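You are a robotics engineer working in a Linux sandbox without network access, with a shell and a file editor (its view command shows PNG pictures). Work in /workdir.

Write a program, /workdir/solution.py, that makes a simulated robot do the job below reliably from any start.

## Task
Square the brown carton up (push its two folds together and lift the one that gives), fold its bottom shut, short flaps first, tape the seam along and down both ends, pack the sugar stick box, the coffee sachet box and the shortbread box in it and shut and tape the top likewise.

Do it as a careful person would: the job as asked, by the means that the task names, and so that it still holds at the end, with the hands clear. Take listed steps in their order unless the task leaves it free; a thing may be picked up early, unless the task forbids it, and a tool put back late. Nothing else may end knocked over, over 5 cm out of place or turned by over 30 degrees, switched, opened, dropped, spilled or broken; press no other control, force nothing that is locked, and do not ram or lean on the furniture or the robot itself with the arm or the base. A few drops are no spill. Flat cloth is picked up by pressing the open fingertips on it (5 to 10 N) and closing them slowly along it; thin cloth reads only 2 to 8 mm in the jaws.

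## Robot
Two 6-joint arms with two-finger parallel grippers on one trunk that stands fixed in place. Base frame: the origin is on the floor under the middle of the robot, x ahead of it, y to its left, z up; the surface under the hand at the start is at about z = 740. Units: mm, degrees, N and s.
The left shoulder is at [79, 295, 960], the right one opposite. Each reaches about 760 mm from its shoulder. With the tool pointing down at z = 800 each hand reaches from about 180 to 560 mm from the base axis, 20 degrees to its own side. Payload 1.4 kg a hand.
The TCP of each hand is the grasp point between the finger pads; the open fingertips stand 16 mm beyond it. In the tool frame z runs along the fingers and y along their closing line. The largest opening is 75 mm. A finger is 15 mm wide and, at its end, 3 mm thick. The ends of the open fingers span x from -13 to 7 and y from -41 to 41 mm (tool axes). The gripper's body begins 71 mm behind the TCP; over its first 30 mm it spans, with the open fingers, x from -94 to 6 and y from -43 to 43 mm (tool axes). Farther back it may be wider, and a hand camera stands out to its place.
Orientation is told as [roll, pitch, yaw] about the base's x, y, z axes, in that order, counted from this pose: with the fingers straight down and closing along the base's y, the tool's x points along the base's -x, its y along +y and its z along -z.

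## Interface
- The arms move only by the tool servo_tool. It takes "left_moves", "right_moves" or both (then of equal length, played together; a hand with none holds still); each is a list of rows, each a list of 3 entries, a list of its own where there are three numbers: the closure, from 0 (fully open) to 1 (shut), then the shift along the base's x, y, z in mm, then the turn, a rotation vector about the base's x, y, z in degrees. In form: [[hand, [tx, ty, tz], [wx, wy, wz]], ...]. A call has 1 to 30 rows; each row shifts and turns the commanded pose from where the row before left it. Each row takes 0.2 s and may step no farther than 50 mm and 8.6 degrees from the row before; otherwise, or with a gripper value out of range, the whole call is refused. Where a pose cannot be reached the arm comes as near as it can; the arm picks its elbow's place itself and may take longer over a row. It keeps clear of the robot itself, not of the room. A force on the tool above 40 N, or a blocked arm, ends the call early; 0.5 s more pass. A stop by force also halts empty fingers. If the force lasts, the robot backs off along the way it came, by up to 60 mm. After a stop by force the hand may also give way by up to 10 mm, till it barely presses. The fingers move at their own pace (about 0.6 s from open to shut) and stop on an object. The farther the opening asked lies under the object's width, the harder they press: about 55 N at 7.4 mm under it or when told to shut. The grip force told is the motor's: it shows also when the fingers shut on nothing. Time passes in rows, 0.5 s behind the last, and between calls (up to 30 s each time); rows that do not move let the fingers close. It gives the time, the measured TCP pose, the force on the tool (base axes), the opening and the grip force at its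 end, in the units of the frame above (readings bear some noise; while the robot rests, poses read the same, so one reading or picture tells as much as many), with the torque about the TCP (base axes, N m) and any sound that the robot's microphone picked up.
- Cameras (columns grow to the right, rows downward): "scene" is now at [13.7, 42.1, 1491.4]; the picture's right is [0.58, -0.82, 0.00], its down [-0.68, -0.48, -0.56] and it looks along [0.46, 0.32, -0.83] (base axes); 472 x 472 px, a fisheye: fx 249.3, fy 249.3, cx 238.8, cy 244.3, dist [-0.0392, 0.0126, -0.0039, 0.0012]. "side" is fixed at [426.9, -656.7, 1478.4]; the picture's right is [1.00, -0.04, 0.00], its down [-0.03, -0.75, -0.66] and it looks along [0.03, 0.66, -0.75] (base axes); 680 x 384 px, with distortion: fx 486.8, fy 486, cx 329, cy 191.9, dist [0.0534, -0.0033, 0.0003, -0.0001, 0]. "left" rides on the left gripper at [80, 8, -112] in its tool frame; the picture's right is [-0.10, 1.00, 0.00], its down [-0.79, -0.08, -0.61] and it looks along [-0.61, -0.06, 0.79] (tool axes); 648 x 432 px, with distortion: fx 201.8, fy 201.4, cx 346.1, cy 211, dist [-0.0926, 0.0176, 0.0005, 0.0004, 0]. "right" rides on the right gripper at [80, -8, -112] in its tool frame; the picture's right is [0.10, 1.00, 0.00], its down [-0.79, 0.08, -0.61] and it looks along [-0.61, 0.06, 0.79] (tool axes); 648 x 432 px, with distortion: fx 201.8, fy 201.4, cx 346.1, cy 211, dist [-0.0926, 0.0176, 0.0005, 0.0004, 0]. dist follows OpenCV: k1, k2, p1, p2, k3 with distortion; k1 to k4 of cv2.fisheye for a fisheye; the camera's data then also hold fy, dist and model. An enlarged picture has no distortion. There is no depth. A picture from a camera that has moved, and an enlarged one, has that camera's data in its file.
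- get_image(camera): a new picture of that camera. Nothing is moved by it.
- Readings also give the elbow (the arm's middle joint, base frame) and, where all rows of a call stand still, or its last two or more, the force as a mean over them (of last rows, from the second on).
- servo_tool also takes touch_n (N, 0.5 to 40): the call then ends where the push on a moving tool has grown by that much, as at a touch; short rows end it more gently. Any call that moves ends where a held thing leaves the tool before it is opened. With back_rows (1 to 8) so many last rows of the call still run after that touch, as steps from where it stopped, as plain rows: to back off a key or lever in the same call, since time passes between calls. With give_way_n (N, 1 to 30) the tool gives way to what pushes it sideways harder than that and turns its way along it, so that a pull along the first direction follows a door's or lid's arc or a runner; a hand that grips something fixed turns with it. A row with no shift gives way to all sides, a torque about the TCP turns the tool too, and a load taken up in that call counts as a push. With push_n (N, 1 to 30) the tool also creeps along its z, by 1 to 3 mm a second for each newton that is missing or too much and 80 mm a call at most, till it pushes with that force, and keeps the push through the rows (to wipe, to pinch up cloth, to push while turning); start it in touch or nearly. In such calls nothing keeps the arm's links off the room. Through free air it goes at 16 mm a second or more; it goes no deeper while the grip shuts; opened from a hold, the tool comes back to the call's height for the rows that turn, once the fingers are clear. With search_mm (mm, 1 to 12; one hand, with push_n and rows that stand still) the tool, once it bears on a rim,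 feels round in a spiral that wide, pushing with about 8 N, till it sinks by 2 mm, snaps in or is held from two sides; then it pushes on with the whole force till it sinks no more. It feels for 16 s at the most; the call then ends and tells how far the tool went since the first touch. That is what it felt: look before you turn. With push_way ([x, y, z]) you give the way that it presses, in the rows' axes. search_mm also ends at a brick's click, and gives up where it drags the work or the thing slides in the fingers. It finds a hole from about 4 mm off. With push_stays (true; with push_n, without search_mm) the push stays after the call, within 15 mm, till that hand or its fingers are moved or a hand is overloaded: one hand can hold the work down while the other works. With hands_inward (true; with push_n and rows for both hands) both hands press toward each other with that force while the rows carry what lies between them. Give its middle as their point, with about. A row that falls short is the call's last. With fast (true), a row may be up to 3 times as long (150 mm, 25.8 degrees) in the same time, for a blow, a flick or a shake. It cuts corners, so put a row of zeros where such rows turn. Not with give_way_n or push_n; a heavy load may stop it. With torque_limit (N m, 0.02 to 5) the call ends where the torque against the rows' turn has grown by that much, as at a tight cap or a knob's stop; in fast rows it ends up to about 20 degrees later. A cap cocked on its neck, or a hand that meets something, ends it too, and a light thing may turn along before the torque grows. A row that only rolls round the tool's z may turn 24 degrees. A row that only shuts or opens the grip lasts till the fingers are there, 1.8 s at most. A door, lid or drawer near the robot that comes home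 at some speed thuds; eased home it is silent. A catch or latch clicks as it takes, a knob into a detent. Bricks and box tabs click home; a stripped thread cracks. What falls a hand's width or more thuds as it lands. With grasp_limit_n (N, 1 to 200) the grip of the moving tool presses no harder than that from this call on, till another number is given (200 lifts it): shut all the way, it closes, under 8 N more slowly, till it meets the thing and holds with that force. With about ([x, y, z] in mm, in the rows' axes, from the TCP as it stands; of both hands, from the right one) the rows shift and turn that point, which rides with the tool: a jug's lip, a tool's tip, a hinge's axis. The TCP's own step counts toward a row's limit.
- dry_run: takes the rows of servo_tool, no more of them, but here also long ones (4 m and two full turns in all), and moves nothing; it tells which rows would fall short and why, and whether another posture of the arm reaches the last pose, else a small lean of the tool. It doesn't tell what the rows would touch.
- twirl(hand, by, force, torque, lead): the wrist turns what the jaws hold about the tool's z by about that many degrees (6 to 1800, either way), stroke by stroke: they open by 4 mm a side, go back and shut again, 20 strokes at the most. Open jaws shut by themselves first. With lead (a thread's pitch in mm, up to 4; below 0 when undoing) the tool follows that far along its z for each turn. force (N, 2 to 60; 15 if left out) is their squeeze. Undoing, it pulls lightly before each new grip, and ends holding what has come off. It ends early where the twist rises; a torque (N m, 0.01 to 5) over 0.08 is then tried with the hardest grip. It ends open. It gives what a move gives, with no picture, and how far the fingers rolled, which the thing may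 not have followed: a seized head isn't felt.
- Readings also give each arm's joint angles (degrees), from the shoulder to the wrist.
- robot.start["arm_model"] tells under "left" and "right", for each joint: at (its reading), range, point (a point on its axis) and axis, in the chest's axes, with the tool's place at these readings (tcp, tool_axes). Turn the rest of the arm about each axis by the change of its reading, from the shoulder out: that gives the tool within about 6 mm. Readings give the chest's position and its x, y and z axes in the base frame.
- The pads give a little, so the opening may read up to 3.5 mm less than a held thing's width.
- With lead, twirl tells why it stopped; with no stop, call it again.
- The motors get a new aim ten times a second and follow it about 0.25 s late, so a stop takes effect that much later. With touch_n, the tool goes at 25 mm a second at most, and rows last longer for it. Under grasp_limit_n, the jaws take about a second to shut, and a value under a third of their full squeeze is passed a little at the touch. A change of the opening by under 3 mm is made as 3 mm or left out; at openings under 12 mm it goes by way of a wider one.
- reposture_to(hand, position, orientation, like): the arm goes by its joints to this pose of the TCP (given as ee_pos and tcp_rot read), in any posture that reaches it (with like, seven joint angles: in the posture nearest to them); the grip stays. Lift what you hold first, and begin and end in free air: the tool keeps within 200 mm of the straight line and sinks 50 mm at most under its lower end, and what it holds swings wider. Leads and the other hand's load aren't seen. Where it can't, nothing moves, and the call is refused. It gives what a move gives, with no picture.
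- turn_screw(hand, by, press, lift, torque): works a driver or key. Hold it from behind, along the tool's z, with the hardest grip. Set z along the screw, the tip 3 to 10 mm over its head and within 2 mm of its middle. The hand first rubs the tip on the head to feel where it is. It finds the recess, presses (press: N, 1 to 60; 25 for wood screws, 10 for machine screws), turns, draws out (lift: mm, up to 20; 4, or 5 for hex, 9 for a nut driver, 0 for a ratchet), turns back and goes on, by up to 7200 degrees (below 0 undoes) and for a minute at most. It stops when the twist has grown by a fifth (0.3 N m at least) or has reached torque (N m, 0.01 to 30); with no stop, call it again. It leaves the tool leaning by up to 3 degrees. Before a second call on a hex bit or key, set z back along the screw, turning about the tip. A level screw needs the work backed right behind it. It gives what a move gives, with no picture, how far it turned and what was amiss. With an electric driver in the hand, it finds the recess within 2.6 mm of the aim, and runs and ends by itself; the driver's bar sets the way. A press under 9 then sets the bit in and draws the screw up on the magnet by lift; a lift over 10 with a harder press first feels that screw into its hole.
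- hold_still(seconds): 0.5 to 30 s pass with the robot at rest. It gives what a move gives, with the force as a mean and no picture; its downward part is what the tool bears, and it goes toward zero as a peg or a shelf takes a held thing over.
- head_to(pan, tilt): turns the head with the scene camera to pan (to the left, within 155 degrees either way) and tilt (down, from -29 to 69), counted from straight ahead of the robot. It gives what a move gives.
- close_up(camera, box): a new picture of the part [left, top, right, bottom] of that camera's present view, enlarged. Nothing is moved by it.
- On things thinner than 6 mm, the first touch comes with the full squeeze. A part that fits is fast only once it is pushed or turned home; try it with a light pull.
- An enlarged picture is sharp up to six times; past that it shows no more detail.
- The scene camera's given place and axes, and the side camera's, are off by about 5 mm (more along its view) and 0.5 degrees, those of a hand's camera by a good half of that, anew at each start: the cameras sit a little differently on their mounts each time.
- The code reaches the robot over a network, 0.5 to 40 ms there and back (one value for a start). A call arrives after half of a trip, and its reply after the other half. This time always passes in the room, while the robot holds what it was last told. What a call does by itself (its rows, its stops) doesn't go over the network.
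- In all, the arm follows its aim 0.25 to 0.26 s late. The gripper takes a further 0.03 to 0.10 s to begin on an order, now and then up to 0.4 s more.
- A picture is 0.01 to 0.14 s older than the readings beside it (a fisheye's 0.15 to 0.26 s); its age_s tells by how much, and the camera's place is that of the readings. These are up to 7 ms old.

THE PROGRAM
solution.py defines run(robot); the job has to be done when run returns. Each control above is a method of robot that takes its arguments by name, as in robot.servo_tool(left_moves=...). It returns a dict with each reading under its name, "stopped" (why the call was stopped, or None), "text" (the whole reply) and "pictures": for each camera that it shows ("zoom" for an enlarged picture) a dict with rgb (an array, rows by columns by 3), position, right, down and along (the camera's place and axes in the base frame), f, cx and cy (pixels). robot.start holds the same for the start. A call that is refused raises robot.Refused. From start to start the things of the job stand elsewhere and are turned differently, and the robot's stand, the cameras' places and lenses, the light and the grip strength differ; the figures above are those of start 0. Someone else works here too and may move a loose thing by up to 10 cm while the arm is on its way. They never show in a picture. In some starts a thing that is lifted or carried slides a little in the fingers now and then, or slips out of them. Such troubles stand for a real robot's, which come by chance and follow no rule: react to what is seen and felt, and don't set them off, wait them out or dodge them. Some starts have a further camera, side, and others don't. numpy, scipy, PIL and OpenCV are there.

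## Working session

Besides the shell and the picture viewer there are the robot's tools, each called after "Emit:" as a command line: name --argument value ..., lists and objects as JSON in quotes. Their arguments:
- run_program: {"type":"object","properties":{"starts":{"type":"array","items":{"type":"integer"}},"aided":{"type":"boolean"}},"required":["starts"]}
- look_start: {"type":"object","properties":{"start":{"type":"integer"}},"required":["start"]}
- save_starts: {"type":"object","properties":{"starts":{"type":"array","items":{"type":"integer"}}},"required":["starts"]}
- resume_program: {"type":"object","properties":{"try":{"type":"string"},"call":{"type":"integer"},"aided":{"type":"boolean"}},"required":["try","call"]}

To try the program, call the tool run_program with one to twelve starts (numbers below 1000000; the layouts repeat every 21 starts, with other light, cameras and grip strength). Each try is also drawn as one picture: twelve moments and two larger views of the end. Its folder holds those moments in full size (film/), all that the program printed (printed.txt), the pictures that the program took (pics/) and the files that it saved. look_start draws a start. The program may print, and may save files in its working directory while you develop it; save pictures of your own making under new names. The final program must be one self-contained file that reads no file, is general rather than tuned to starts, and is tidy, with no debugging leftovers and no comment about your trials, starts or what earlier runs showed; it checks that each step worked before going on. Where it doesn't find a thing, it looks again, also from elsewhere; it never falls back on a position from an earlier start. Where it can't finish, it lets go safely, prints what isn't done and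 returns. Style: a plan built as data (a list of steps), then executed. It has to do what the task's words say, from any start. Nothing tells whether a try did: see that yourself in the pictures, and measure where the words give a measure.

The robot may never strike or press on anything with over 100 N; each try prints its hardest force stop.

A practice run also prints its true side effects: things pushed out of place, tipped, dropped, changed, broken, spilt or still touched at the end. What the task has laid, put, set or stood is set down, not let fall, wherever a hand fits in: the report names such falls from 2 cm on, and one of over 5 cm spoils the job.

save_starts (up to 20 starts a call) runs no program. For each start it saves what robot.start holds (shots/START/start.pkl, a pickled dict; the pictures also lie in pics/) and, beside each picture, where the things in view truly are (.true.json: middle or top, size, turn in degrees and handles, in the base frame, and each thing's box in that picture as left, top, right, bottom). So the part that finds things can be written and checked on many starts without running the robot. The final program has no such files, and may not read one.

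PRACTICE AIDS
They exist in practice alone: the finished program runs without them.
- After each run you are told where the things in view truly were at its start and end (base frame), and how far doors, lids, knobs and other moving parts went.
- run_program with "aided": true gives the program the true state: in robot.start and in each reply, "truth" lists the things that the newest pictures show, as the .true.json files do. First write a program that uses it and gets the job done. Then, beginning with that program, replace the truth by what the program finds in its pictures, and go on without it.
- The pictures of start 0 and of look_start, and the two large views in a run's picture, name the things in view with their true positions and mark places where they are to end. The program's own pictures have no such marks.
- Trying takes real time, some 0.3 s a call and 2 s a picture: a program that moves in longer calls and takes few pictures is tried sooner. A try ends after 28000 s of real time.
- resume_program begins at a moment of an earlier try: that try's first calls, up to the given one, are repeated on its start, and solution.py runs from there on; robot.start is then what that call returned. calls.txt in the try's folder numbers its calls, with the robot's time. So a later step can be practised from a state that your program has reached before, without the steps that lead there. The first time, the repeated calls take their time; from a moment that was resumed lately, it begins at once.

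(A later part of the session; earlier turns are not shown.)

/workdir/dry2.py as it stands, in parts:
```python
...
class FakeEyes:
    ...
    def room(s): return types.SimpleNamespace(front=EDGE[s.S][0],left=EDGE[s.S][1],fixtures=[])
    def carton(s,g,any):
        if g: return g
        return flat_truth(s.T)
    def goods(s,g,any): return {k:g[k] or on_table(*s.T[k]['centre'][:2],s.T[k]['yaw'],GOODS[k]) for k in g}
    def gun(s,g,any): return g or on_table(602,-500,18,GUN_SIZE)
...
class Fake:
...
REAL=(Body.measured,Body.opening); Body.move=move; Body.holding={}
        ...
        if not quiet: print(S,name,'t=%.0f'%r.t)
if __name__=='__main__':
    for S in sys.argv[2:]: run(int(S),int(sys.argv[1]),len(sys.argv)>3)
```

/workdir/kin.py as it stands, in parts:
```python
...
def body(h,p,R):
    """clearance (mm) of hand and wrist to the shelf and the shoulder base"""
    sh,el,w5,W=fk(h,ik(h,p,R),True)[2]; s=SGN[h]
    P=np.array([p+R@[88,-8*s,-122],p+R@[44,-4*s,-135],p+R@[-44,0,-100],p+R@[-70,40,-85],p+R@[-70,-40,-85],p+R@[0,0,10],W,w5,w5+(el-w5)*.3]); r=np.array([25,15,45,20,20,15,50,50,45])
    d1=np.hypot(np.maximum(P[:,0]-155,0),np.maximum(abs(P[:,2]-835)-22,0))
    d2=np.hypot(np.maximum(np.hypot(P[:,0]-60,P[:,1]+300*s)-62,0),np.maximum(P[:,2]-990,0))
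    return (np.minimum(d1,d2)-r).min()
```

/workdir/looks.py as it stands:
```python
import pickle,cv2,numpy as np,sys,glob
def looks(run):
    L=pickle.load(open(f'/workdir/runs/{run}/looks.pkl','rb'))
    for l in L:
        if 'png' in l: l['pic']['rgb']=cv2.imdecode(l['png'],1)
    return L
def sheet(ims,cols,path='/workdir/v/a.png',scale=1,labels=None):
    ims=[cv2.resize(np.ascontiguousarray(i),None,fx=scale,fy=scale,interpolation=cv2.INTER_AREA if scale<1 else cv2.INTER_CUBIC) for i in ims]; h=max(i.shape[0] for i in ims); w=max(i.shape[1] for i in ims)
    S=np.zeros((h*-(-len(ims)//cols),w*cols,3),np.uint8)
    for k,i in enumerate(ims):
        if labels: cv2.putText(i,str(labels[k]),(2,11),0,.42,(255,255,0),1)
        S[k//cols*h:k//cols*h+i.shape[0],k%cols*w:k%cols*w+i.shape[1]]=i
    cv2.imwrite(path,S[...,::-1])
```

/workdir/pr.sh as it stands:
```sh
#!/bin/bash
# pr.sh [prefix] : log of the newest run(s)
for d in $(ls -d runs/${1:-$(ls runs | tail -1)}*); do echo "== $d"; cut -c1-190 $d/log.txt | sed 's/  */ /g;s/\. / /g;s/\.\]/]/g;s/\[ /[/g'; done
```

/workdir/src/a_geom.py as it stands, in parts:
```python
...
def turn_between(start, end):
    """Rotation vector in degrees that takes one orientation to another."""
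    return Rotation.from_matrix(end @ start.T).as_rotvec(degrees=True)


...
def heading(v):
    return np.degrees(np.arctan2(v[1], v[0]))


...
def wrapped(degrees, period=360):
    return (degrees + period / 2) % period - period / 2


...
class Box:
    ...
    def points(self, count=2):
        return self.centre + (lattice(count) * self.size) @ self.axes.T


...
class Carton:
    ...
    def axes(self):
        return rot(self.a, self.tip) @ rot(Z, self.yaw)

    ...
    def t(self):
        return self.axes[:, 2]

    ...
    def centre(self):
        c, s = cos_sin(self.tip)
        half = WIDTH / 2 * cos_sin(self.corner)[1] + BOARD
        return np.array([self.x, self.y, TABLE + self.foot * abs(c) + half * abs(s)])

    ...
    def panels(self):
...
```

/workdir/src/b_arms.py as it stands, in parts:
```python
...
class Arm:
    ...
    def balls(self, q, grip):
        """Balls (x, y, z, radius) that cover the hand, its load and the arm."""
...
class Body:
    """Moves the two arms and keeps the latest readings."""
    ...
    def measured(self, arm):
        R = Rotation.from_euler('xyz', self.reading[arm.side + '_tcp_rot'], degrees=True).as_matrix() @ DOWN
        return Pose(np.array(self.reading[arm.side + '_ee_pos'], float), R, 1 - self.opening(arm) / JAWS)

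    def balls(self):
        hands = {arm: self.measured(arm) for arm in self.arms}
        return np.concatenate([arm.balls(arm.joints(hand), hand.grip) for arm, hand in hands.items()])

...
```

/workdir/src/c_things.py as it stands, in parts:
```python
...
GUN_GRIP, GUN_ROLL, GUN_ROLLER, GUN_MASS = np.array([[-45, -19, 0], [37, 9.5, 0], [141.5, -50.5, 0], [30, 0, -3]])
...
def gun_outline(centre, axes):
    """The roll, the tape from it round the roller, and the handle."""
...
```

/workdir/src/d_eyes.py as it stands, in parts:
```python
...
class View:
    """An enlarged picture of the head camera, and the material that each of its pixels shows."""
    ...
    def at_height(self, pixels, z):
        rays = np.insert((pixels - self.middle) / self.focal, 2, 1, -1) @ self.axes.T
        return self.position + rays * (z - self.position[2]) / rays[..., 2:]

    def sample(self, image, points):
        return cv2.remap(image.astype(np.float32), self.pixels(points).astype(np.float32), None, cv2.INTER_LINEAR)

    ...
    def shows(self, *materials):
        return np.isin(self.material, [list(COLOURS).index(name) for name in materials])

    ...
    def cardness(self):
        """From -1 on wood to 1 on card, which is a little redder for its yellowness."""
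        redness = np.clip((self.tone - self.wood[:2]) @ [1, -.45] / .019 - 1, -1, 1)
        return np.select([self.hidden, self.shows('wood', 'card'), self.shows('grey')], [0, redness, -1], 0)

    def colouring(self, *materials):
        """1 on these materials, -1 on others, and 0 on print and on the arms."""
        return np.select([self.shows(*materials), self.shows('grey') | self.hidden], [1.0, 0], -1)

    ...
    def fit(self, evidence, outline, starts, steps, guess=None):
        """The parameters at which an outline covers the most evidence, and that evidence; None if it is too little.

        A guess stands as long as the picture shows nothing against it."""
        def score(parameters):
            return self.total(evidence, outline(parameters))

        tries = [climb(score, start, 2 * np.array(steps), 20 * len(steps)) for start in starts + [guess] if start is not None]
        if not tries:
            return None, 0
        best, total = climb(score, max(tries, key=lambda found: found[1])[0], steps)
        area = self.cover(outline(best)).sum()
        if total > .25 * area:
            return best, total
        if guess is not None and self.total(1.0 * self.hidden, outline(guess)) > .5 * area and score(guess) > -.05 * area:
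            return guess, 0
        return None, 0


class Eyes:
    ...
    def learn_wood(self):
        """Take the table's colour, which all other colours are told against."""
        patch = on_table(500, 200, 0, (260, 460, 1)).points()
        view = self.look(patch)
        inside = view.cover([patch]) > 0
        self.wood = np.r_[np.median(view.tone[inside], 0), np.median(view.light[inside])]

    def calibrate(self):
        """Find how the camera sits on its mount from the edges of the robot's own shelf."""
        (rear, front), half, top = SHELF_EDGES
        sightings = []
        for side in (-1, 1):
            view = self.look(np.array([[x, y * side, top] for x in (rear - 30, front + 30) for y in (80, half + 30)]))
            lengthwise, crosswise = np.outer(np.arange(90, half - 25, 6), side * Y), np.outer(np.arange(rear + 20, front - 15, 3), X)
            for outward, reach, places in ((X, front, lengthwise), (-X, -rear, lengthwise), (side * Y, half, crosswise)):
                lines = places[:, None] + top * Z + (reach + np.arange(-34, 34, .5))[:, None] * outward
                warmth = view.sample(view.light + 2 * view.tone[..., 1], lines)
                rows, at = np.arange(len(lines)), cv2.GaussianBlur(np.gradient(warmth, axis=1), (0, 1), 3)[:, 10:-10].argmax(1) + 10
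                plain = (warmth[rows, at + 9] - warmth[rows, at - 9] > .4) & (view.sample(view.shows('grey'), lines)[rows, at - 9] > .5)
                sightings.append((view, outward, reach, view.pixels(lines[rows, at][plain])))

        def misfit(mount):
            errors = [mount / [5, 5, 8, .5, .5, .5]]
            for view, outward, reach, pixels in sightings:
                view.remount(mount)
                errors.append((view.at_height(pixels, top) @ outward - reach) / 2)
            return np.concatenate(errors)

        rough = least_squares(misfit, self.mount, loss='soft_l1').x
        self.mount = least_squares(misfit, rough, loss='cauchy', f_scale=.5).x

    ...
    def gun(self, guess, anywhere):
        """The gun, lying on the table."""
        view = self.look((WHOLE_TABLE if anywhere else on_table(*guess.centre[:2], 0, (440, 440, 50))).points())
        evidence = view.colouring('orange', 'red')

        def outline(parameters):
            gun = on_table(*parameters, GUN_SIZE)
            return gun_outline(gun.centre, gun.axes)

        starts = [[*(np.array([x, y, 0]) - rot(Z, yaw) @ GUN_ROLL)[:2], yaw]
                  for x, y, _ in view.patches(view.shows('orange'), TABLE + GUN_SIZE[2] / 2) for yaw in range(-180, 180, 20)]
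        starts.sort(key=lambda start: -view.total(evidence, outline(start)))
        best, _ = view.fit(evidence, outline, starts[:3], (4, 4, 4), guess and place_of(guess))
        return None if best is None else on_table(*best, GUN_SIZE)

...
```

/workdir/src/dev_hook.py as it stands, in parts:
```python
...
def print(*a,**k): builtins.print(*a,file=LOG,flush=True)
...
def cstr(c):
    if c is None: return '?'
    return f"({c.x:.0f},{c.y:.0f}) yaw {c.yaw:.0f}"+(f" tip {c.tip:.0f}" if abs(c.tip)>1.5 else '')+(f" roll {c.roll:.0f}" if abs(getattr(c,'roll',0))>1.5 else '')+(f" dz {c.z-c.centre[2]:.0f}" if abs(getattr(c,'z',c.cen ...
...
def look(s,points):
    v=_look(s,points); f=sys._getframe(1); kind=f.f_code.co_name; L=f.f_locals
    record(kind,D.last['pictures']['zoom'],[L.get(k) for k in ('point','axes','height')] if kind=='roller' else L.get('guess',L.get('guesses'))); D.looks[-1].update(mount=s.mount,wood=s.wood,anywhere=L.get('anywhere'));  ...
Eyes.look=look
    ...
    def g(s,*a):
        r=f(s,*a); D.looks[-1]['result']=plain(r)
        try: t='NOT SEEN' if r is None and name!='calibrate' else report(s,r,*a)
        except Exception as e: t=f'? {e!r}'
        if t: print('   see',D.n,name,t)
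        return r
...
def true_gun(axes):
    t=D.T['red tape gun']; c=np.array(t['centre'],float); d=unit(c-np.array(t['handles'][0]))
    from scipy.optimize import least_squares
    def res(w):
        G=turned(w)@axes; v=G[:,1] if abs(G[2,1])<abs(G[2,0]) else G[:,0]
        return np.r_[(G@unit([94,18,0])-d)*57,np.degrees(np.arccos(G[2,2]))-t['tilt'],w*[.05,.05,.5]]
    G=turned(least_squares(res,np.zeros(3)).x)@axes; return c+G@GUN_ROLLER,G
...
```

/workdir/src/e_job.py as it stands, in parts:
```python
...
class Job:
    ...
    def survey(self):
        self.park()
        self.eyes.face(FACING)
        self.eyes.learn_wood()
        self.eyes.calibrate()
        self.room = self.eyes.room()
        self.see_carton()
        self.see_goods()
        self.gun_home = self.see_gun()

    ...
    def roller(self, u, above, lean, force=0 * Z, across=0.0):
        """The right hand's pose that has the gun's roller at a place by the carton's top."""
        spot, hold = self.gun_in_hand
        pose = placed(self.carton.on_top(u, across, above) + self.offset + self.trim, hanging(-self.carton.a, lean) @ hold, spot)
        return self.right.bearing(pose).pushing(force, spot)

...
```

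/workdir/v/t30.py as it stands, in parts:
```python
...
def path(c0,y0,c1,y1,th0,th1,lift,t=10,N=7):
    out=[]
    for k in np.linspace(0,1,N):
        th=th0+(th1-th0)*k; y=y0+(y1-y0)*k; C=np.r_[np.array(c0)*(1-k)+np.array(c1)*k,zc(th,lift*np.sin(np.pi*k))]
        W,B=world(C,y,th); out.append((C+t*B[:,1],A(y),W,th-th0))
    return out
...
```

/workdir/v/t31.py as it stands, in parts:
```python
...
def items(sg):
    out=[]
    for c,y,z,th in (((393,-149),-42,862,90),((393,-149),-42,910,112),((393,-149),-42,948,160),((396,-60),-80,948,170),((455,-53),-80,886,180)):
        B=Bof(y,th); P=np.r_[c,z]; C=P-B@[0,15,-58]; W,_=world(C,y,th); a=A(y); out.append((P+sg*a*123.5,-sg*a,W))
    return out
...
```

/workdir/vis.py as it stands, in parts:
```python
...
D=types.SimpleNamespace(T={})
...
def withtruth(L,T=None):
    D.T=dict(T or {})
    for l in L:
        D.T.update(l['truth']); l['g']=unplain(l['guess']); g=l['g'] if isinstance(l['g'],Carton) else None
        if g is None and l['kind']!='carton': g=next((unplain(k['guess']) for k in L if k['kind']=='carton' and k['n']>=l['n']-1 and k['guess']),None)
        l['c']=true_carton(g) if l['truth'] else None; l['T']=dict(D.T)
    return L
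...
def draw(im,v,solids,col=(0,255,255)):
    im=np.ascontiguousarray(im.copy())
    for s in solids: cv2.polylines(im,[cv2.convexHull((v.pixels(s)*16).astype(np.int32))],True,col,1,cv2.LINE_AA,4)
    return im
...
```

Emit:
run_program --starts '[0,6,2,3]' --aided true

```text
start 0: the program ran to its end; ended at 422 s after 175 calls; force stops 1, the hardest at 40 N; side effects: order carton back bottom is still touched; order gun is still touched; picture: runs/109_start0/film.png
truly, at the start (base frame, mm): brown carton middle [418.0, -45.0, 742.0], turned -94.0 degrees; sugar stick box middle [376.0, 278.0, 758.0], turned -68.0 degrees; brown carton inside top [373.0, -42.0, 828.0], turned -94.0 degrees; coffee sachet box middle [395.0, 153.0, 760.0], turned -14.0 degrees; shortbread box middle [524.0, 367.0, 757.0], turned -8.0 degrees; brown carton left bottom flap middle [330.0, -4.0, 749.0], turned to 0.0 degrees (shut 90.0, open 0.0); brown carton front bottom flap middle [324.0, -39.0, 742.0], turned to 0.0 degrees (shut 90.0, open 0.0); brown carton left wall middle [420.0, -10.0, 749.0], turned to 2.0 degrees (shut 90.0, open 0.0); brown carton back bottom flap middle [313.0, -208.0, 752.0], turned to 0.0 degrees (shut 90.0, open 0.0); brown carton right bottom flap middle [315.0, -244.0, 745.0], turned to -0.0 degrees (shut 90.0, open 0.0); brown carton back wall middle [407.0, -214.0, 752.0], turned to 178.0 degrees (shut 90.0, open 0.0); brown carton left top flap middle [510.0, -15.0, 749.0], turned to 0.0 degrees (shut 90.0, open 0.0); brown carton right wall middle [405.0, -249.0, 745.0], turned to 2.0 degrees (shut 90.0, open 0.0); brown carton front top flap middle [511.0, -51.0, 742.0], turned to 0.0 degrees (shut 90.0, open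 0.0); brown carton back top flap middle [500.0, -220.0, 752.0], turned to 0.0 degrees (shut 90.0, open 0.0); brown carton right top flap middle [494.0, -255.0, 745.0], turned to -0.0 degrees (shut 90.0, open 0.0)
truly, at the end (base frame, mm): brown carton middle [341.0, -176.0, 878.0], turned -55.0 degrees; sugar stick box middle [376.0, 278.0, 758.0], turned -68.0 degrees; brown carton inside top [412.0, -125.0, 921.0], turned -55.0 degrees; coffee sachet box middle [395.0, 153.0, 760.0], turned -14.0 degrees; shortbread box middle [524.0, 367.0, 757.0], turned -8.0 degrees; red tape gun middle [372.0, -37.0, 1061.0], turned -57.0 degrees; brown carton back bottom flap middle [507.0, -66.0, 962.0], turned to -34.0 degrees (shut 90.0, open 0.0); brown carton back wall middle [487.0, -81.0, 876.0], turned to 92.3 degrees (shut 90.0, open 0.0); brown carton left bottom flap middle [367.0, -65.0, 920.0], turned to 93.9 degrees (shut 90.0, open 0.0); brown carton left wall middle [344.0, -29.0, 875.0], turned to 87.7 degrees (shut 90.0, open 0.0); brown carton back top flap middle [495.0, -77.0, 783.0], turned to -13.9 degrees (shut 90.0, open 0.0); brown carton front bottom flap middle [365.0, -158.0, 960.0], turned to 42.2 degrees (shut 90.0, open 0.0); brown carton left top flap middle [344.0, -31.0, 785.0], turned to 0.6 degrees (shut 90.0, open 0.0); brown carton right bottom flap middle [461.0, -191.0, 929.0], turned to 84.2 degrees (shut 90.0, open 0.0); brown carton right wall middle [484.0, -228.0, 878.0], turned to 87.7 degrees (shut 90.0, open 0.0); brown carton front top flap middle [342.0, -177.0, 784.0], turned to 1.7 degrees (shut 90.0, open 0.0)
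truly, parts that move: brown carton left bottom flap turns from 90 (shut) to 0 (open) degrees: 0 at the start, 0 to 154.8 on the way, 93.9 at the end; brown carton front bottom flap turns from 90 (shut) to 0 (open) degrees: 0 at the start, -3.3 to 90.3 on the way, 42.2 at the end; brown carton left wall turns from 90 (shut) to 0 (open) degrees: 2 at the start, 2 to 135 on the way, 87.7 at the end; brown carton back bottom flap turns from 90 (shut) to 0 (open) degrees: 0 at the start, -34 to 75.3 on the way, -34 at the end; brown carton right bottom flap turns from 90 (shut) to 0 (open) degrees: -0 at the start, -0 to 97.6 on the way, 84.2 at the end; brown carton back wall turns from 90 (shut) to 0 (open) degrees: 178 at the start, 45 to 178 on the way, 92.3 at the end; brown carton left top flap turns from 90 (shut) to 0 (open) degrees: 0 at the start, 0 to 0.9 on the way, 0.6 at the end; brown carton right wall turns from 90 (shut) to 0 (open) degrees: 2 at the start, 2 to 135 on the way, 87.7 at the end
FAILED tape the bottom: the tape gun is held back | 171 (414,-128) yaw -55 l94 r84 f42 b-34 | 9 #155 t=384 take the tape gun: (435,-85) yaw -44 l94 r90 f8 | stops 1

start 6: the program ran to its end; ended at 666 s after 282 calls; force stops 0; side effects: none; picture: runs/109_start6/film.png
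truly, at the start (base frame, mm): sugar stick box middle [317.0, 215.0, 758.0], turned -178.0 degrees; brown carton inside top [455.0, 9.0, 828.0], turned -123.0 degrees; coffee sachet box middle [440.0, 288.0, 760.0], turned -81.0 degrees; shortbread box middle [564.0, 182.0, 757.0], turned 5.0 degrees; brown carton back bottom flap middle [321.0, -106.0, 752.0], turned to 0.0 degrees (shut 90.0, open 0.0); brown carton right bottom flap middle [305.0, -138.0, 745.0], turned to -0.0 degrees (shut 90.0, open 0.0); brown carton back wall middle [400.0, -157.0, 752.0], turned to 178.0 degrees (shut 90.0, open 0.0); brown carton front bottom flap middle [414.0, 36.0, 742.0], turned to 0.0 degrees (shut 90.0, open 0.0); brown carton right wall middle [381.0, -187.0, 745.0], turned to 2.0 degrees (shut 90.0, open 0.0); brown carton left bottom flap middle [436.0, 64.0, 749.0], turned to 0.0 degrees (shut 90.0, open 0.0); brown carton left wall middle [512.0, 14.0, 749.0], turned to 2.0 degrees (shut 90.0, open 0.0); brown carton back top flap middle [478.0, -209.0, 752.0], turned to 0.0 degrees (shut 90.0, open 0.0); brown carton right top flap middle [456.0, -236.0, 745.0], turned to -0.0 degrees (shut 90.0, open 0.0); brown carton front top flap middle [571.0, -66.0, 742.0], turned to 0.0 degrees (shut 90.0, open 0.0); brown carton left top flap middle [587.0, -35.0, 749.0], turned to 0.0 degrees (shut 90.0, open 0.0)
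truly, at the end (base frame, mm): brown carton middle [495.0, -11.0, 796.0], turned -41.0 degrees; sugar stick box middle [493.0, -68.0, 767.0], turned 137.0 degrees; brown carton inside top [438.0, -75.0, 749.0], turned -41.0 degrees; coffee sachet box middle [452.0, -129.0, 768.0], turned -40.0 degrees; shortbread box middle [452.0, -124.0, 805.0], turned -39.0 degrees; red tape gun middle [459.0, -427.0, 769.0], turned 57.0 degrees; brown carton back top flap middle [384.0, -146.0, 886.0], turned to 0.2 degrees (shut 90.0, open 0.0); brown carton back wall middle [385.0, -145.0, 792.0], turned to 92.2 degrees (shut 90.0, open 0.0)
truly, parts that move: brown carton back bottom flap turns from 90 (shut) to 0 (open) degrees: 0 at the start, -3.1 to 90.3 on the way, 89.9 at the end; brown carton right bottom flap turns from 90 (shut) to 0 (open) degrees: -0 at the start, -0.7 to 101 on the way, 89.7 at the end; brown carton back wall turns from 90 (shut) to 0 (open) degrees: 178 at the start, 45 to 178 on the way, 92.2 at the end; brown carton front bottom flap turns from 90 (shut) to 0 (open) degrees: 0 at the start, -0.7 to 90.3 on the way, 88.9 at the end; brown carton right wall turns from 90 (shut) to 0 (open) degrees: 2 at the start, 2 to 135 on the way, 87.8 at the end; brown carton left bottom flap turns from 90 (shut) to 0 (open) degrees: 0 at the start, 0 to 148.5 on the way, 89.7 at the end; brown carton left wall turns from 90 (shut) to 0 (open) degrees: 2 at the start, 2 to 135 on the way, 87.8 at the end; brown carton back top flap turns from 90 (shut) to 0 (open) degrees: 0 at the start, 0 to 4 on the way, 0.2 at the end
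FAILED fold the left top flap: the carton is not to be seen | 278 (440,-78) yaw -41 tip 2  | 16 #264 t=657 pack the shortbread box: (440,-78) yaw -41 tip | stops 0

start 2: the program ran to its end; ended at 401 s after 168 calls; force stops 0; side effects: order carton back bottom is still touched; order carton front bottom is still touched; order gun is still touched; picture: runs/109_start2/film.png
truly, at the start (base frame, mm): brown carton middle [339.0, -45.0, 742.0], turned -90.0 degrees; sugar stick box middle [318.0, 294.0, 758.0], turned 85.0 degrees; brown carton inside top [294.0, -45.0, 828.0], turned -90.0 degrees; coffee sachet box middle [410.0, 192.0, 760.0], turned -80.0 degrees; shortbread box middle [564.0, 231.0, 757.0], turned -20.0 degrees; brown carton left bottom flap middle [249.0, -9.0, 749.0], turned to 0.0 degrees (shut 90.0, open 0.0); brown carton front bottom flap middle [245.0, -44.0, 742.0], turned to 0.0 degrees (shut 90.0, open 0.0); brown carton left wall middle [339.0, -10.0, 749.0], turned to 2.0 degrees (shut 90.0, open 0.0); brown carton back bottom flap middle [244.0, -214.0, 752.0], turned to 0.0 degrees (shut 90.0, open 0.0); brown carton back wall middle [338.0, -215.0, 752.0], turned to 178.0 degrees (shut 90.0, open 0.0); brown carton left top flap middle [429.0, -10.0, 749.0], turned to 0.0 degrees (shut 90.0, open 0.0); brown carton front top flap middle [433.0, -45.0, 742.0], turned to 0.0 degrees (shut 90.0, open 0.0); brown carton right bottom flap middle [248.0, -249.0, 745.0], turned to -0.0 degrees (shut 90.0, open 0.0); brown carton right wall middle [338.0, -250.0, 745.0], turned to 2.0 degrees (shut 90.0, open 0.0); brown carton back top flap middle [432.0, -215.0, 752.0], turned to 0.0 degrees (shut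 90.0, open 0.0); brown carton right top flap middle [428.0, -250.0, 745.0], turned to -0.0 degrees (shut 90.0, open 0.0)
truly, at the end (base frame, mm): brown carton middle [357.0, -131.0, 876.0], turned -48.0 degrees; sugar stick box middle [318.0, 294.0, 758.0], turned 85.0 degrees; brown carton inside top [421.0, -73.0, 921.0], turned -48.0 degrees; coffee sachet box middle [410.0, 192.0, 760.0], turned -80.0 degrees; shortbread box middle [564.0, 231.0, 757.0], turned -20.0 degrees; brown carton left bottom flap middle [369.0, -17.0, 921.0], turned to 92.6 degrees (shut 90.0, open 0.0); red tape gun middle [431.0, -118.0, 1106.0], turned -94.0 degrees; brown carton back bottom flap middle [457.0, -47.0, 930.0], turned to 86.2 degrees (shut 90.0, open 0.0); brown carton left wall middle [341.0, 16.0, 876.0], turned to 88.2 degrees (shut 90.0, open 0.0); brown carton front bottom flap middle [389.0, -102.0, 927.0], turned to 90.3 degrees (shut 90.0, open 0.0); brown carton back wall middle [489.0, -18.0, 876.0], turned to 91.8 degrees (shut 90.0, open 0.0); brown carton right bottom flap middle [477.0, -132.0, 923.0], turned to 90.0 degrees (shut 90.0, open 0.0); brown carton left top flap middle [342.0, 15.0, 786.0], turned to 0.9 degrees (shut 90.0, open 0.0); brown carton back top flap middle [488.0, -19.0, 783.0], turned to 1.5 degrees (shut 90.0, open 0.0); brown carton right wall middle [505.0, -165.0, 876.0], turned to 88.2 degrees (shut 90.0, open 0.0); brown carton front top flap middle [358.0, -131.0, 783.0], turned to 1.2 degrees (shut 90.0, open 0.0)
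truly, parts that move: brown carton left bottom flap turns from 90 (shut) to 0 (open) degrees: 0 at the start, -1.5 to 152.5 on the way, 92.6 at the end; brown carton front bottom flap turns from 90 (shut) to 0 (open) degrees: 0 at the start, -4.9 to 90.3 on the way, 90.3 at the end; brown carton left wall turns from 90 (shut) to 0 (open) degrees: 2 at the start, 2 to 135 on the way, 88.2 at the end; brown carton back bottom flap turns from 90 (shut) to 0 (open) degrees: 0 at the start, -5.7 to 86.2 on the way, 86.2 at the end; brown carton back wall turns from 90 (shut) to 0 (open) degrees: 178 at the start, 45 to 178 on the way, 91.8 at the end; brown carton left top flap turns from 90 (shut) to 0 (open) degrees: 0 at the start, 0 to 1.6 on the way, 0.9 at the end; brown carton front top flap turns from 90 (shut) to 0 (open) degrees: 0 at the start, -3.8 to 4.7 on the way, 1.2 at the end; brown carton right bottom flap turns from 90 (shut) to 0 (open) degrees: -0 at the start, -1.7 to 94.9 on the way, 90 at the end
FAILED tape the bottom: the tape gun is held back | 164 (423,-74) yaw -48 l93 r90 f90 b86 | 9 #156 t=384 take the tape gun: (434,-82) yaw -46 l93 r90 f9 | stops 0

start 3: the program ran to its end; ended at 461 s after 202 calls; force stops 0; side effects: order carton back bottom is still touched; order gun is still touched; picture: runs/109_start3/film.png
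truly, at the start (base frame, mm): brown carton middle [495.0, -15.0, 742.0], turned -90.0 degrees; sugar stick box middle [438.0, 166.0, 758.0], turned 31.0 degrees; brown carton inside top [450.0, -15.0, 828.0], turned -90.0 degrees; coffee sachet box middle [497.0, 315.0, 760.0], turned 73.0 degrees; shortbread box middle [648.0, 229.0, 757.0], turned 134.0 degrees; brown carton back bottom flap middle [401.0, -185.0, 752.0], turned to 0.0 degrees (shut 90.0, open 0.0); brown carton front bottom flap middle [401.0, -15.0, 742.0], turned to 0.0 degrees (shut 90.0, open 0.0); brown carton left bottom flap middle [405.0, 20.0, 749.0], turned to 0.0 degrees (shut 90.0, open 0.0); brown carton right bottom flap middle [405.0, -220.0, 745.0], turned to -0.0 degrees (shut 90.0, open 0.0); brown carton back wall middle [495.0, -185.0, 752.0], turned to 178.0 degrees (shut 90.0, open 0.0); brown carton left wall middle [495.0, 20.0, 749.0], turned to 2.0 degrees (shut 90.0, open 0.0); brown carton right wall middle [495.0, -220.0, 745.0], turned to 2.0 degrees (shut 90.0, open 0.0); brown carton back top flap middle [589.0, -185.0, 752.0], turned to 0.0 degrees (shut 90.0, open 0.0); brown carton front top flap middle [589.0, -15.0, 742.0], turned to 0.0 degrees (shut 90.0, open 0.0); brown carton left top flap middle [585.0, 20.0, 749.0], turned to 0.0 degrees (shut 90.0, open 0.0); brown carton right top flap middle [585.0, -220.0, 745.0], turned to -0.0 degrees (shut 90.0, open 0.0)
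truly, at the end (base frame, mm): brown carton middle [355.0, -145.0, 876.0], turned -43.0 degrees; sugar stick box middle [436.0, 178.0, 758.0], turned 1.0 degrees; brown carton inside top [414.0, -82.0, 921.0], turned -43.0 degrees; coffee sachet box middle [497.0, 315.0, 760.0], turned 73.0 degrees; shortbread box middle [583.0, 227.0, 757.0], turned -137.0 degrees; brown carton back bottom flap middle [449.0, -55.0, 927.0], turned to 90.2 degrees (shut 90.0, open 0.0); brown carton back wall middle [479.0, -23.0, 876.0], turned to 92.2 degrees (shut 90.0, open 0.0); red tape gun middle [271.0, 46.0, 1089.0], turned -56.0 degrees; brown carton left bottom flap middle [358.0, -31.0, 923.0], turned to 90.0 degrees (shut 90.0, open 0.0); brown carton front bottom flap middle [384.0, -113.0, 927.0], turned to 90.2 degrees (shut 90.0, open 0.0); brown carton right bottom flap middle [475.0, -137.0, 923.0], turned to 90.0 degrees (shut 90.0, open 0.0); brown carton left wall middle [328.0, 0.0, 876.0], turned to 87.8 degrees (shut 90.0, open 0.0); brown carton back top flap middle [479.0, -24.0, 783.0], turned to 0.3 degrees (shut 90.0, open 0.0); brown carton right wall middle [505.0, -168.0, 876.0], turned to 87.8 degrees (shut 90.0, open 0.0); brown carton left top flap middle [328.0, 0.0, 787.0], turned to -0.0 degrees (shut 90.0, open 0.0); brown carton right top flap middle [505.0, -168.0, 787.0], turned to -0.0 degrees (shut 90.0, open 0.0)
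truly, parts that move: brown carton back bottom flap turns from 90 (shut) to 0 (open) degrees: 0 at the start, -2.4 to 90.2 on the way, 90.2 at the end; brown carton front bottom flap turns from 90 (shut) to 0 (open) degrees: 0 at the start, -3.5 to 90.3 on the way, 90.2 at the end; brown carton left bottom flap turns from 90 (shut) to 0 (open) degrees: 0 at the start, 0 to 147.6 on the way, 90 at the end; brown carton right bottom flap turns from 90 (shut) to 0 (open) degrees: -0 at the start, -0 to 92.5 on the way, 90 at the end; brown carton back wall turns from 90 (shut) to 0 (open) degrees: 178 at the start, 45 to 178 on the way, 92.2 at the end; brown carton left wall turns from 90 (shut) to 0 (open) degrees: 2 at the start, 2 to 135 on the way, 87.8 at the end; brown carton right wall turns from 90 (shut) to 0 (open) degrees: 2 at the start, 2 to 135 on the way, 87.8 at the end; brown carton back top flap turns from 90 (shut) to 0 (open) degrees: 0 at the start, -0.9 to 7.6 on the way, 0.3 at the end
FAILED tape the bottom: the tape gun is held back | 198 (417,-84) yaw -43 l90 r90 f90 b90 | 9 #182 t=425 take the tape gun: (424,-88) yaw -46 l90 r90 f9 | stops 0
```

```bash
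cd /workdir; ./pr.sh 109; for s in 0 6 2 3; do ls runs/109_start$s/pics | tail -4 | tr '\n' ' '; done
```

```text
== runs/109_start0
 see 7 calibrate [-0.1 -2.5 3.8] [0.02, -0.31, 0.28]
 see 8 room 240.0 602.0 [(array([800., -90]), np.float64(440.0))]
 see 11 gun err [-0.7 7.9 0.7]
0 #11 t=12 look round: (412,-130) yaw -93 tip 90 al 2 
1 #12 t=12 set the goods ready: (412,-130) yaw -93 tip 90 al 2 
2 #21 t=32 slide the carton into place: (426,-188) yaw -81 tip 90 al 2 
3 #43 t=110 square the carton up: (403,-54) yaw -81 tip 90 al 94 
4 #55 t=145 stand it bottom up: (454,-78) yaw -42 al 83 
5 #63 t=162 lay the tape gun ready: (454,-78) yaw -42 al 83 
6 #94 t=231 fold the left bottom flap: (444,-66) yaw -40 l94 r20 
7 #118 t=294 fold the right bottom flap: (459,-64) yaw -40 l94 r82 f34 
8 #141 t=348 fold the long bottom flaps: (435,-84) yaw -44 l94 r90 f90 b71 
 see 154 roller seen-read [-4.7 17.7 4.9] turn [3.3 1.9 3.2] err [0.2 -0.4 -0.7]
9 #155 t=384 take the tape gun: (435,-85) yaw -44 l94 r90 f89 b67 
 stop 164 stopped in row 2 (right hand): the force on the tool passed its limit at 40 N (the readings are from after the
FAILED tape the bottom: the tape gun is held back | 171 (414,-128) yaw -55 l94 r84 f42 b-34
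== runs/109_start2
 see 7 calibrate [-4.9 -13.9 11.2] [-1.45, 0.51, -0.23]
 see 8 room 192.0 594.0 [(array([780., -30]), np.float64(440.0))]
 see 10 goods sho [-8.9 -2.7 0 ]
 see 11 gun err [-4.4 9.5 -0.5]
0 #11 t=12 look round: (338,-130) yaw -90 tip 90 al 2 
 see 12 goods sho [-10.7 -5.5 0.6]
1 #12 t=12 set the goods ready: (338,-130) yaw -90 tip 90 al 2 
2 #21 t=34 slide the carton into place: (422,-194) yaw -80 tip 90 al 2 
3 #43 t=109 square the carton up: (399,-62) yaw -81 tip 90 al 94 
 see 48 carton (402,-86) yaw -81 tip 90 al 110 TRUE (399,-62) yaw -81 tip 90 al 94 
4 #55 t=145 stand it bottom up: (442,-75) yaw -43 al 80 
 see 56 gun err [-7.6 11 0.9]
 see 58 gun err [-6.3 11.3 1.2]
5 #63 t=160 lay the tape gun ready: (442,-75) yaw -43 al 80 
6 #94 t=228 fold the left bottom flap: (443,-66) yaw -44 l93 r19 
7 #118 t=292 fold the right bottom flap: (454,-62) yaw -41 l93 r82 f34 
8 #142 t=349 fold the long bottom flaps: (434,-81) yaw -46 l93 r90 f90 b84 
 see 145 gun err [-9.8 10.2 1.7]
 see 155 roller seen-read [28.8 28.3 1.1] turn [6.1 -8 -1.2] err [48.1 22.2 0.2]
9 #156 t=384 take the tape gun: (434,-82) yaw -46 l93 r90 f90 b84 
FAILED tape the bottom: the tape gun is held back | 164 (423,-74) yaw -48 l93 r90 f90 b86
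== runs/109_start3
 see 7 calibrate [1.1 -2.5 2.4] [0.49, -0.34, -0.34]
 see 8 room 288.0 606.0 [(array([870., -100]), np.float64(460.0))]
 see 10 goods cof [9.4 3.2 -6.9]
0 #11 t=9 look round: (495,-100) yaw -90 tip 90 al 2 
 see 15 goods cof [6.2 -5.2 -1.7]
1 #38 t=58 set the goods ready: (495,-100) yaw -90 tip 90 al 2 
2 #47 t=78 slide the carton into place: (462,-192) yaw -80 tip 90 al 2 
3 #70 t=154 square the carton up: (444,-58) yaw -83 tip 90 al 94 
 see 75 carton (450,-74) yaw -83 tip 90 al 105 TRUE (444,-58) yaw -83 tip 90 al 94 
4 #82 t=189 stand it bottom up: (426,-60) yaw -44 al 87 
5 #90 t=204 lay the tape gun ready: (426,-60) yaw -44 al 87 
6 #121 t=272 fold the left bottom flap: (441,-68) yaw -44 l90 r21 
7 #145 t=335 fold the right bottom flap: (440,-70) yaw -43 l90 r82 f34 
8 #168 t=389 fold the long bottom flaps: (425,-87) yaw -46 l90 r90 f90 b85 
 see 181 roller seen-read [-6.8 23.1 12.4] turn [5 2.6 2.2] err [1.6 -0.6 -1.1]
9 #182 t=425 take the tape gun: (424,-88) yaw -46 l90 r90 f90 b88 
FAILED tape the bottom: the tape gun is held back | 198 (417,-84) yaw -43 l90 r90 f90 b90
== runs/109_start6
 see 7 calibrate [2.2 -3.7 17.2] [-0.06, -0.19, -0.02]
 see 8 room 240.0 606.0 [(array([780., 15]), np.float64(470.0))]
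 see 10 goods cof [8.9 2.1 1.6]
0 #11 t=13 look round: (446,-86) yaw -123 tip 90 al 2 
1 #12 t=13 set the goods ready: (446,-86) yaw -123 tip 90 al 2 
2 #28 t=44 slide the carton into place: (450,-192) yaw -80 tip 90 al 2 
3 #50 t=120 square the carton up: (425,-66) yaw -78 tip 90 al 94 
 see 55 carton (430,-74) yaw -78 tip 90 al 99 TRUE (425,-66) yaw -78 tip 90 al 94 
4 #62 t=156 stand it bottom up: (437,-77) yaw -41 al 87 
5 #70 t=172 lay the tape gun ready: (437,-77) yaw -41 al 87 
6 #101 t=241 fold the left bottom flap: (440,-74) yaw -39 l90 r20 
7 #125 t=305 fold the right bottom flap: (447,-76) yaw -40 l90 r83 f35 
8 #147 t=359 fold the long bottom flaps: (440,-84) yaw -42 l90 r90 f89 b90 
 see 160 roller seen-read [2.8 18.1 -1.1] turn [2.6 0.1 7 ] err [2 -2.6 -0.5]
9 #161 t=395 take the tape gun: (440,-84) yaw -42 l90 r90 f89 b90 
10 #185 t=449 tape the bottom: (434,-84) yaw -41 l90 r90 f89 b90 rip rip rip rip rip rip rip rip rip rip rip rip rip rip snap
11 #190 t=469 lay the tape gun aside: (434,-84) yaw -41 l90 r90 f89 b90 
12 #201 t=504 lay the carton down: (456,-67) yaw -40 tip 90 
13 #213 t=535 stand it upright: (440,-78) yaw -41 tip 2 
14 #230 t=577 pack the sugar stick box: (441,-76) yaw -41 tip -2 [32.8 42.3 -28 ] yaw -2 tilt 4 
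15 #247 t=617 pack the coffee sachet box: (441,-76) yaw -41 tip -2 [43 -30 -27.1] yaw 1 tilt 1 
16 #264 t=657 pack the shortbread box: (440,-78) yaw -41 tip 2 [39.4 -26.3 10.6] yaw 2 tilt 1 
 see 265 carton NOT SEEN
 see 268 carton NOT SEEN
 see 271 carton NOT SEEN
 see 276 carton NOT SEEN
FAILED fold the left top flap: the carton is not to be seen | 278 (440,-78) yaw -41 tip 2 
207_side.json 207_side.png 208_zoom.json 208_zoom.png 323_side.json 323_side.png 324_zoom.json 324_zoom.png 199_side.json 199_side.png 200_zoom.json 200_zoom.png 238_side.json 238_side.png 239_zoom.json 239_zoom.png 
```

```bash
cd /workdir; cat > v/e1.py <<'E'
"""replay recorded looks through the real Eyes:  e1.py RUN n1 n2 ... (numbers or kinds)"""
import sys; sys.path.insert(0,'/workdir')
from vis import *
Body.measured,Body.opening=REAL
class Rec(RealEyes):
    def look(s,points):
        l=s.l=s.queue.pop(0); s.body.reading=l['reading']
        for a,x in zip(s.body.arms,l['load']): a.load=x
        s.v=View(l['pic'],s.mount,s.wood,s.body.balls()); s.views.append(s.v); return s.v
def evid(e): return np.dstack([np.clip(128+127*e,0,255)]*3).astype(np.uint8)
def replay(runs,show=(),ev=False,recal=False):
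    L=withtruth(sum([looks(r) for r in runs],[])); b=Body(Fake()); e=Rec(b); e.views=[]; ims=[]; lab=[]; done=False
    for i,l in enumerate(L):
        k=l['kind']; e.queue=L[i:]; t0=time.time(); out=''; S=None; g=l['g']; E=None; b.reading=l['reading']
        if not recal or e.wood is None or k=='learn_wood': e.mount,e.wood=l['mount'],l['wood']
        if k=='learn_wood': e.learn_wood(); continue
        if k=='calibrate' and recal and not done: e.calibrate(); done=True; print('mount',e.mount[:3],e.mount[3:].round(2).tolist()); continue
        if not (k in show or l['n'] in show): continue
        if k=='room': r=e.room(); out=f'{r.front} {r.left} {[(f.centre,f.size) for f in r.fixtures]}'; S=[f.points() for f in r.fixtures]
        elif k=='carton':
            c=e.carton(g,l['anywhere']); t=l['c']; S=[p.points() for p in c.panels()] if c else []; E=e.v.cardness()
            out=cstr(c)+' true '+cstr(t)
        elif k=='goods':
            G=e.goods(g,l['anywhere']) or {}; S=[x.points() for x in G.values()]; E=e.v.colouring('red','green','blue')
            out=' '.join(f"{n[:3]} {np.r_[x.centre[:2]-l['T'][n]['centre'][:2],wrapped(heading(x.axes[:,0])-l['T'][n]['yaw'],180)]}" for n,x in G.items())
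        elif k=='gun':
            x=e.gun(g,l['anywhere']); t=l['truth'].get('red tape gun'); S=gun_outline(x.centre,x.axes) if x else []; E=e.v.colouring('orange','red')
            out='none' if x is None else f"{x.centre} "+(f"err {np.r_[x.centre[:2]-t['centre'][:2],wrapped(heading(x.axes[:,0])-t['yaw'])]}" if t else '')
        elif k=='roller':
            D.T=l['T']; P,G=true_gun(g[1]); r=e.roller(b.measured(b.right),*g); out=f'read-true {g[0]-P} '+('none' if r is None else f'err {r[0]-P} {turn_between(G,r[1])}')
            S=gun_outline(r[0]-r[1]@GUN_ROLLER,r[1]) if r else []; E=e.v.colouring('orange','red')
        else: e.look(0); S=[]
        print(l['n'],k,out.replace('  ',' '),f'{time.time()-t0:.1f}s')
        ims.append(draw(l['pic']['rgb'],e.v,S)); lab.append(l['n'])
        if ev and E is not None: ims.append(evid(E)); lab.append('')
    return ims,lab
if __name__=='__main__':
    I=[];B=[]
    for r in sys.argv[1].split(','):
        r,_,n=r.partition(':'); print('==',r); ims,lab=replay(r.split('+'),[int(x) if x.isdigit() else x for x in sys.argv[2:]+n.split(':')],'ev' in sys.argv,'cal' in sys.argv); I+=ims; B+=lab
    if I: sheet(I,min(len(I),4 if len(I)<9 else 6),scale=.8 if len(I)<9 else .6,labels=B)
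E
python3 v/e1.py 109_start6:265:268,109_start2:155:48 ev
```

```text
== 109_start6
265 carton ? true (440,-78) yaw -41 tip 2  0.4s
268 carton ? true (440,-78) yaw -41 tip 2  0.4s
== 109_start2
48 carton (402,-86) yaw -81 tip 90 al 110 true (399,-62) yaw -81 tip 90 al 94  0.5s
155 roller read-true [ 9.1 -18.1 -1. ] err [ 49.4 -19.1  0.2] [ -5.4 -11.6 -1.6] 0.2s
```

View /workdir/v/a.png

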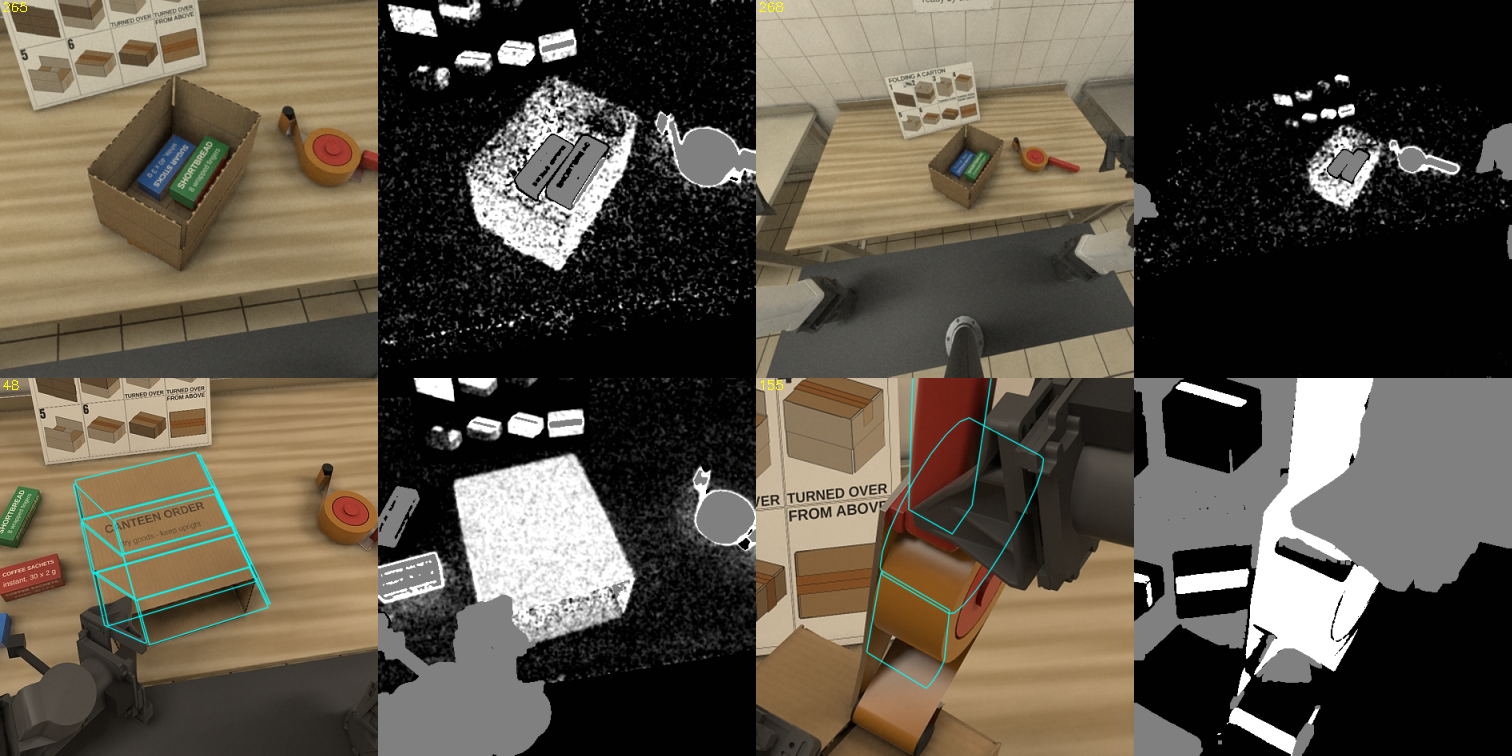

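```bash
cd /workdir; python3 - <<'E'
s=open('src/d_eyes.py').read()
a=s.index("                warmth = view.sample"); b=s.index("                sightings.append")
s=s[:a]+'''                rise = cv2.GaussianBlur(np.gradient(view.sample(view.light + 2 * view.tone[..., 1], lines), axis=1), (5, 3), 0)
                rise = cv2.GaussianBlur(rise, (0, 1), 3)
                peaks = (rise > .022) & (rise == cv2.dilate(rise, np.ones((1, 9))))
                rows, at = np.arange(len(lines)), peaks.argmax(1)
                plain = at > 10
'''+s[b:]
s=s.replace('''        return np.select([self.hidden, self.shows('wood', 'card'), self.shows('grey')], [0, redness, -1], 0)''','''        redness = np.where(self.light < self.wood[2] - .6, np.maximum(redness, 0), redness)
        return np.select([self.hidden, self.shows('wood', 'card'), self.shows('grey')], [0, redness, -1], 0)''')
s=s.replace("if total > .25 * area:\n            return best, total","if total > .15 * area:\n            return best, total")
s=s.replace('''        evidence = view.colouring('orange', 'red')

        def posed(p):''','''        evidence = np.maximum(view.colouring('orange', 'red'), -.3)

        def posed(p):''')
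s=s.replace("        rough = least_squares","        self.dbg = sightings\n        rough = least_squares")
open('src/d_eyes.py','w').write(s)
E
cat > v/c8.py <<'E'
import sys; sys.path.insert(0,'/workdir'); sys.path.insert(0,'/workdir/v')
from e1 import *
ims=[]
for r in sys.argv[1:]:
    L=looks(r); b=Body(Fake()); e=Rec(b); e.views=[]; e.queue=[l for l in L if l['kind'] in('learn_wood','calibrate')]; Q=list(e.queue); e.learn_wood(); e.calibrate(); print(r,e.mount[:3],e.mount[3:].round(2).tolist(),*[f'{len(p)}:{np.median(v.at_height(p,857)@o-r):.1f}' for v,o,r,p in e.dbg if len(p)])
    for j in (0,1):
        im=Q[1+j]['pic']['rgb'].copy()
        for v,o,r,p in e.dbg[3*j:3*j+3]:
            for q in p: cv2.circle(im,q.round().astype(int),1,(0,255,255))
        ims.append(im)
sheet(ims[:4],4)
E
python3 v/c8.py 109_start2 109_start3 109_start0 109_start6; cp v/a.png v/b.png; python3 v/e1.py 109_start6:265,109_start2:48,109_start0,109_start3:75 roller cal
```

```text
109_start2 [-0.9 -7.6  5.1] [-0.67, 0.32, -0.04] 53:0.3 53:0.4 40:-0.2 53:2.1 53:0.4 33:-0.4
109_start3 [ 0.8 -2.5  2.4] [0.48, -0.33, -0.35] 53:0.3 53:0.3 38:-0.4 51:0.4 53:0.3 38:-0.2
109_start0 [-0.5 -2.5  3.8] [0.02, -0.3, 0.26] 53:0.3 53:0.4 40:-0.2 53:0.6 53:0.3 38:-0.3
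109_start6 [ 2.1 -3.6 17.2] [-0.05, -0.18, -0.02] 53:0.3 53:0.4 38:-0.3 52:0.5 53:0.3 35:-0.4
== 109_start6
mount [ 2.1 -3.6 17.2] [-0.05, -0.18, -0.02]
160 roller read-true [-14.5 -14.8  0.5] err [-0.6 -2. -0.5] [-0.9 1.6 5. ] 0.2s
265 carton (437,-79) yaw -40 true (440,-78) yaw -41 tip 2  0.4s
== 109_start2
mount [-0.9 -7.6  5.1] [-0.67, 0.32, -0.04]
48 carton (405,-86) yaw -81 tip 90 al 110 true (399,-62) yaw -81 tip 90 al 94  0.5s
155 roller read-true [ 9.1 -18.1 -1. ] err [-2.3 2.1 0.2] [ 1.  2.3 -0.1] 0.2s
== 109_start0
mount [-0.5 -2.5  3.8] [0.02, -0.3, 0.26]
154 roller read-true [ -9.2 -16.3 -5.7] err [-0.5 0.1 -0.7] [0.6 3.1 2.4] 0.2s
== 109_start3
mount [ 0.8 -2.5  2.4] [0.48, -0.33, -0.35]
75 carton (451,-76) yaw -83 tip 90 al 106 true (444,-58) yaw -83 tip 90 al 94  0.5s
181 roller read-true [-11.5 -22.3 -13.5] err [ 2.  0.8 -1.1] [1. 2.7 0.3] 0.2s
```

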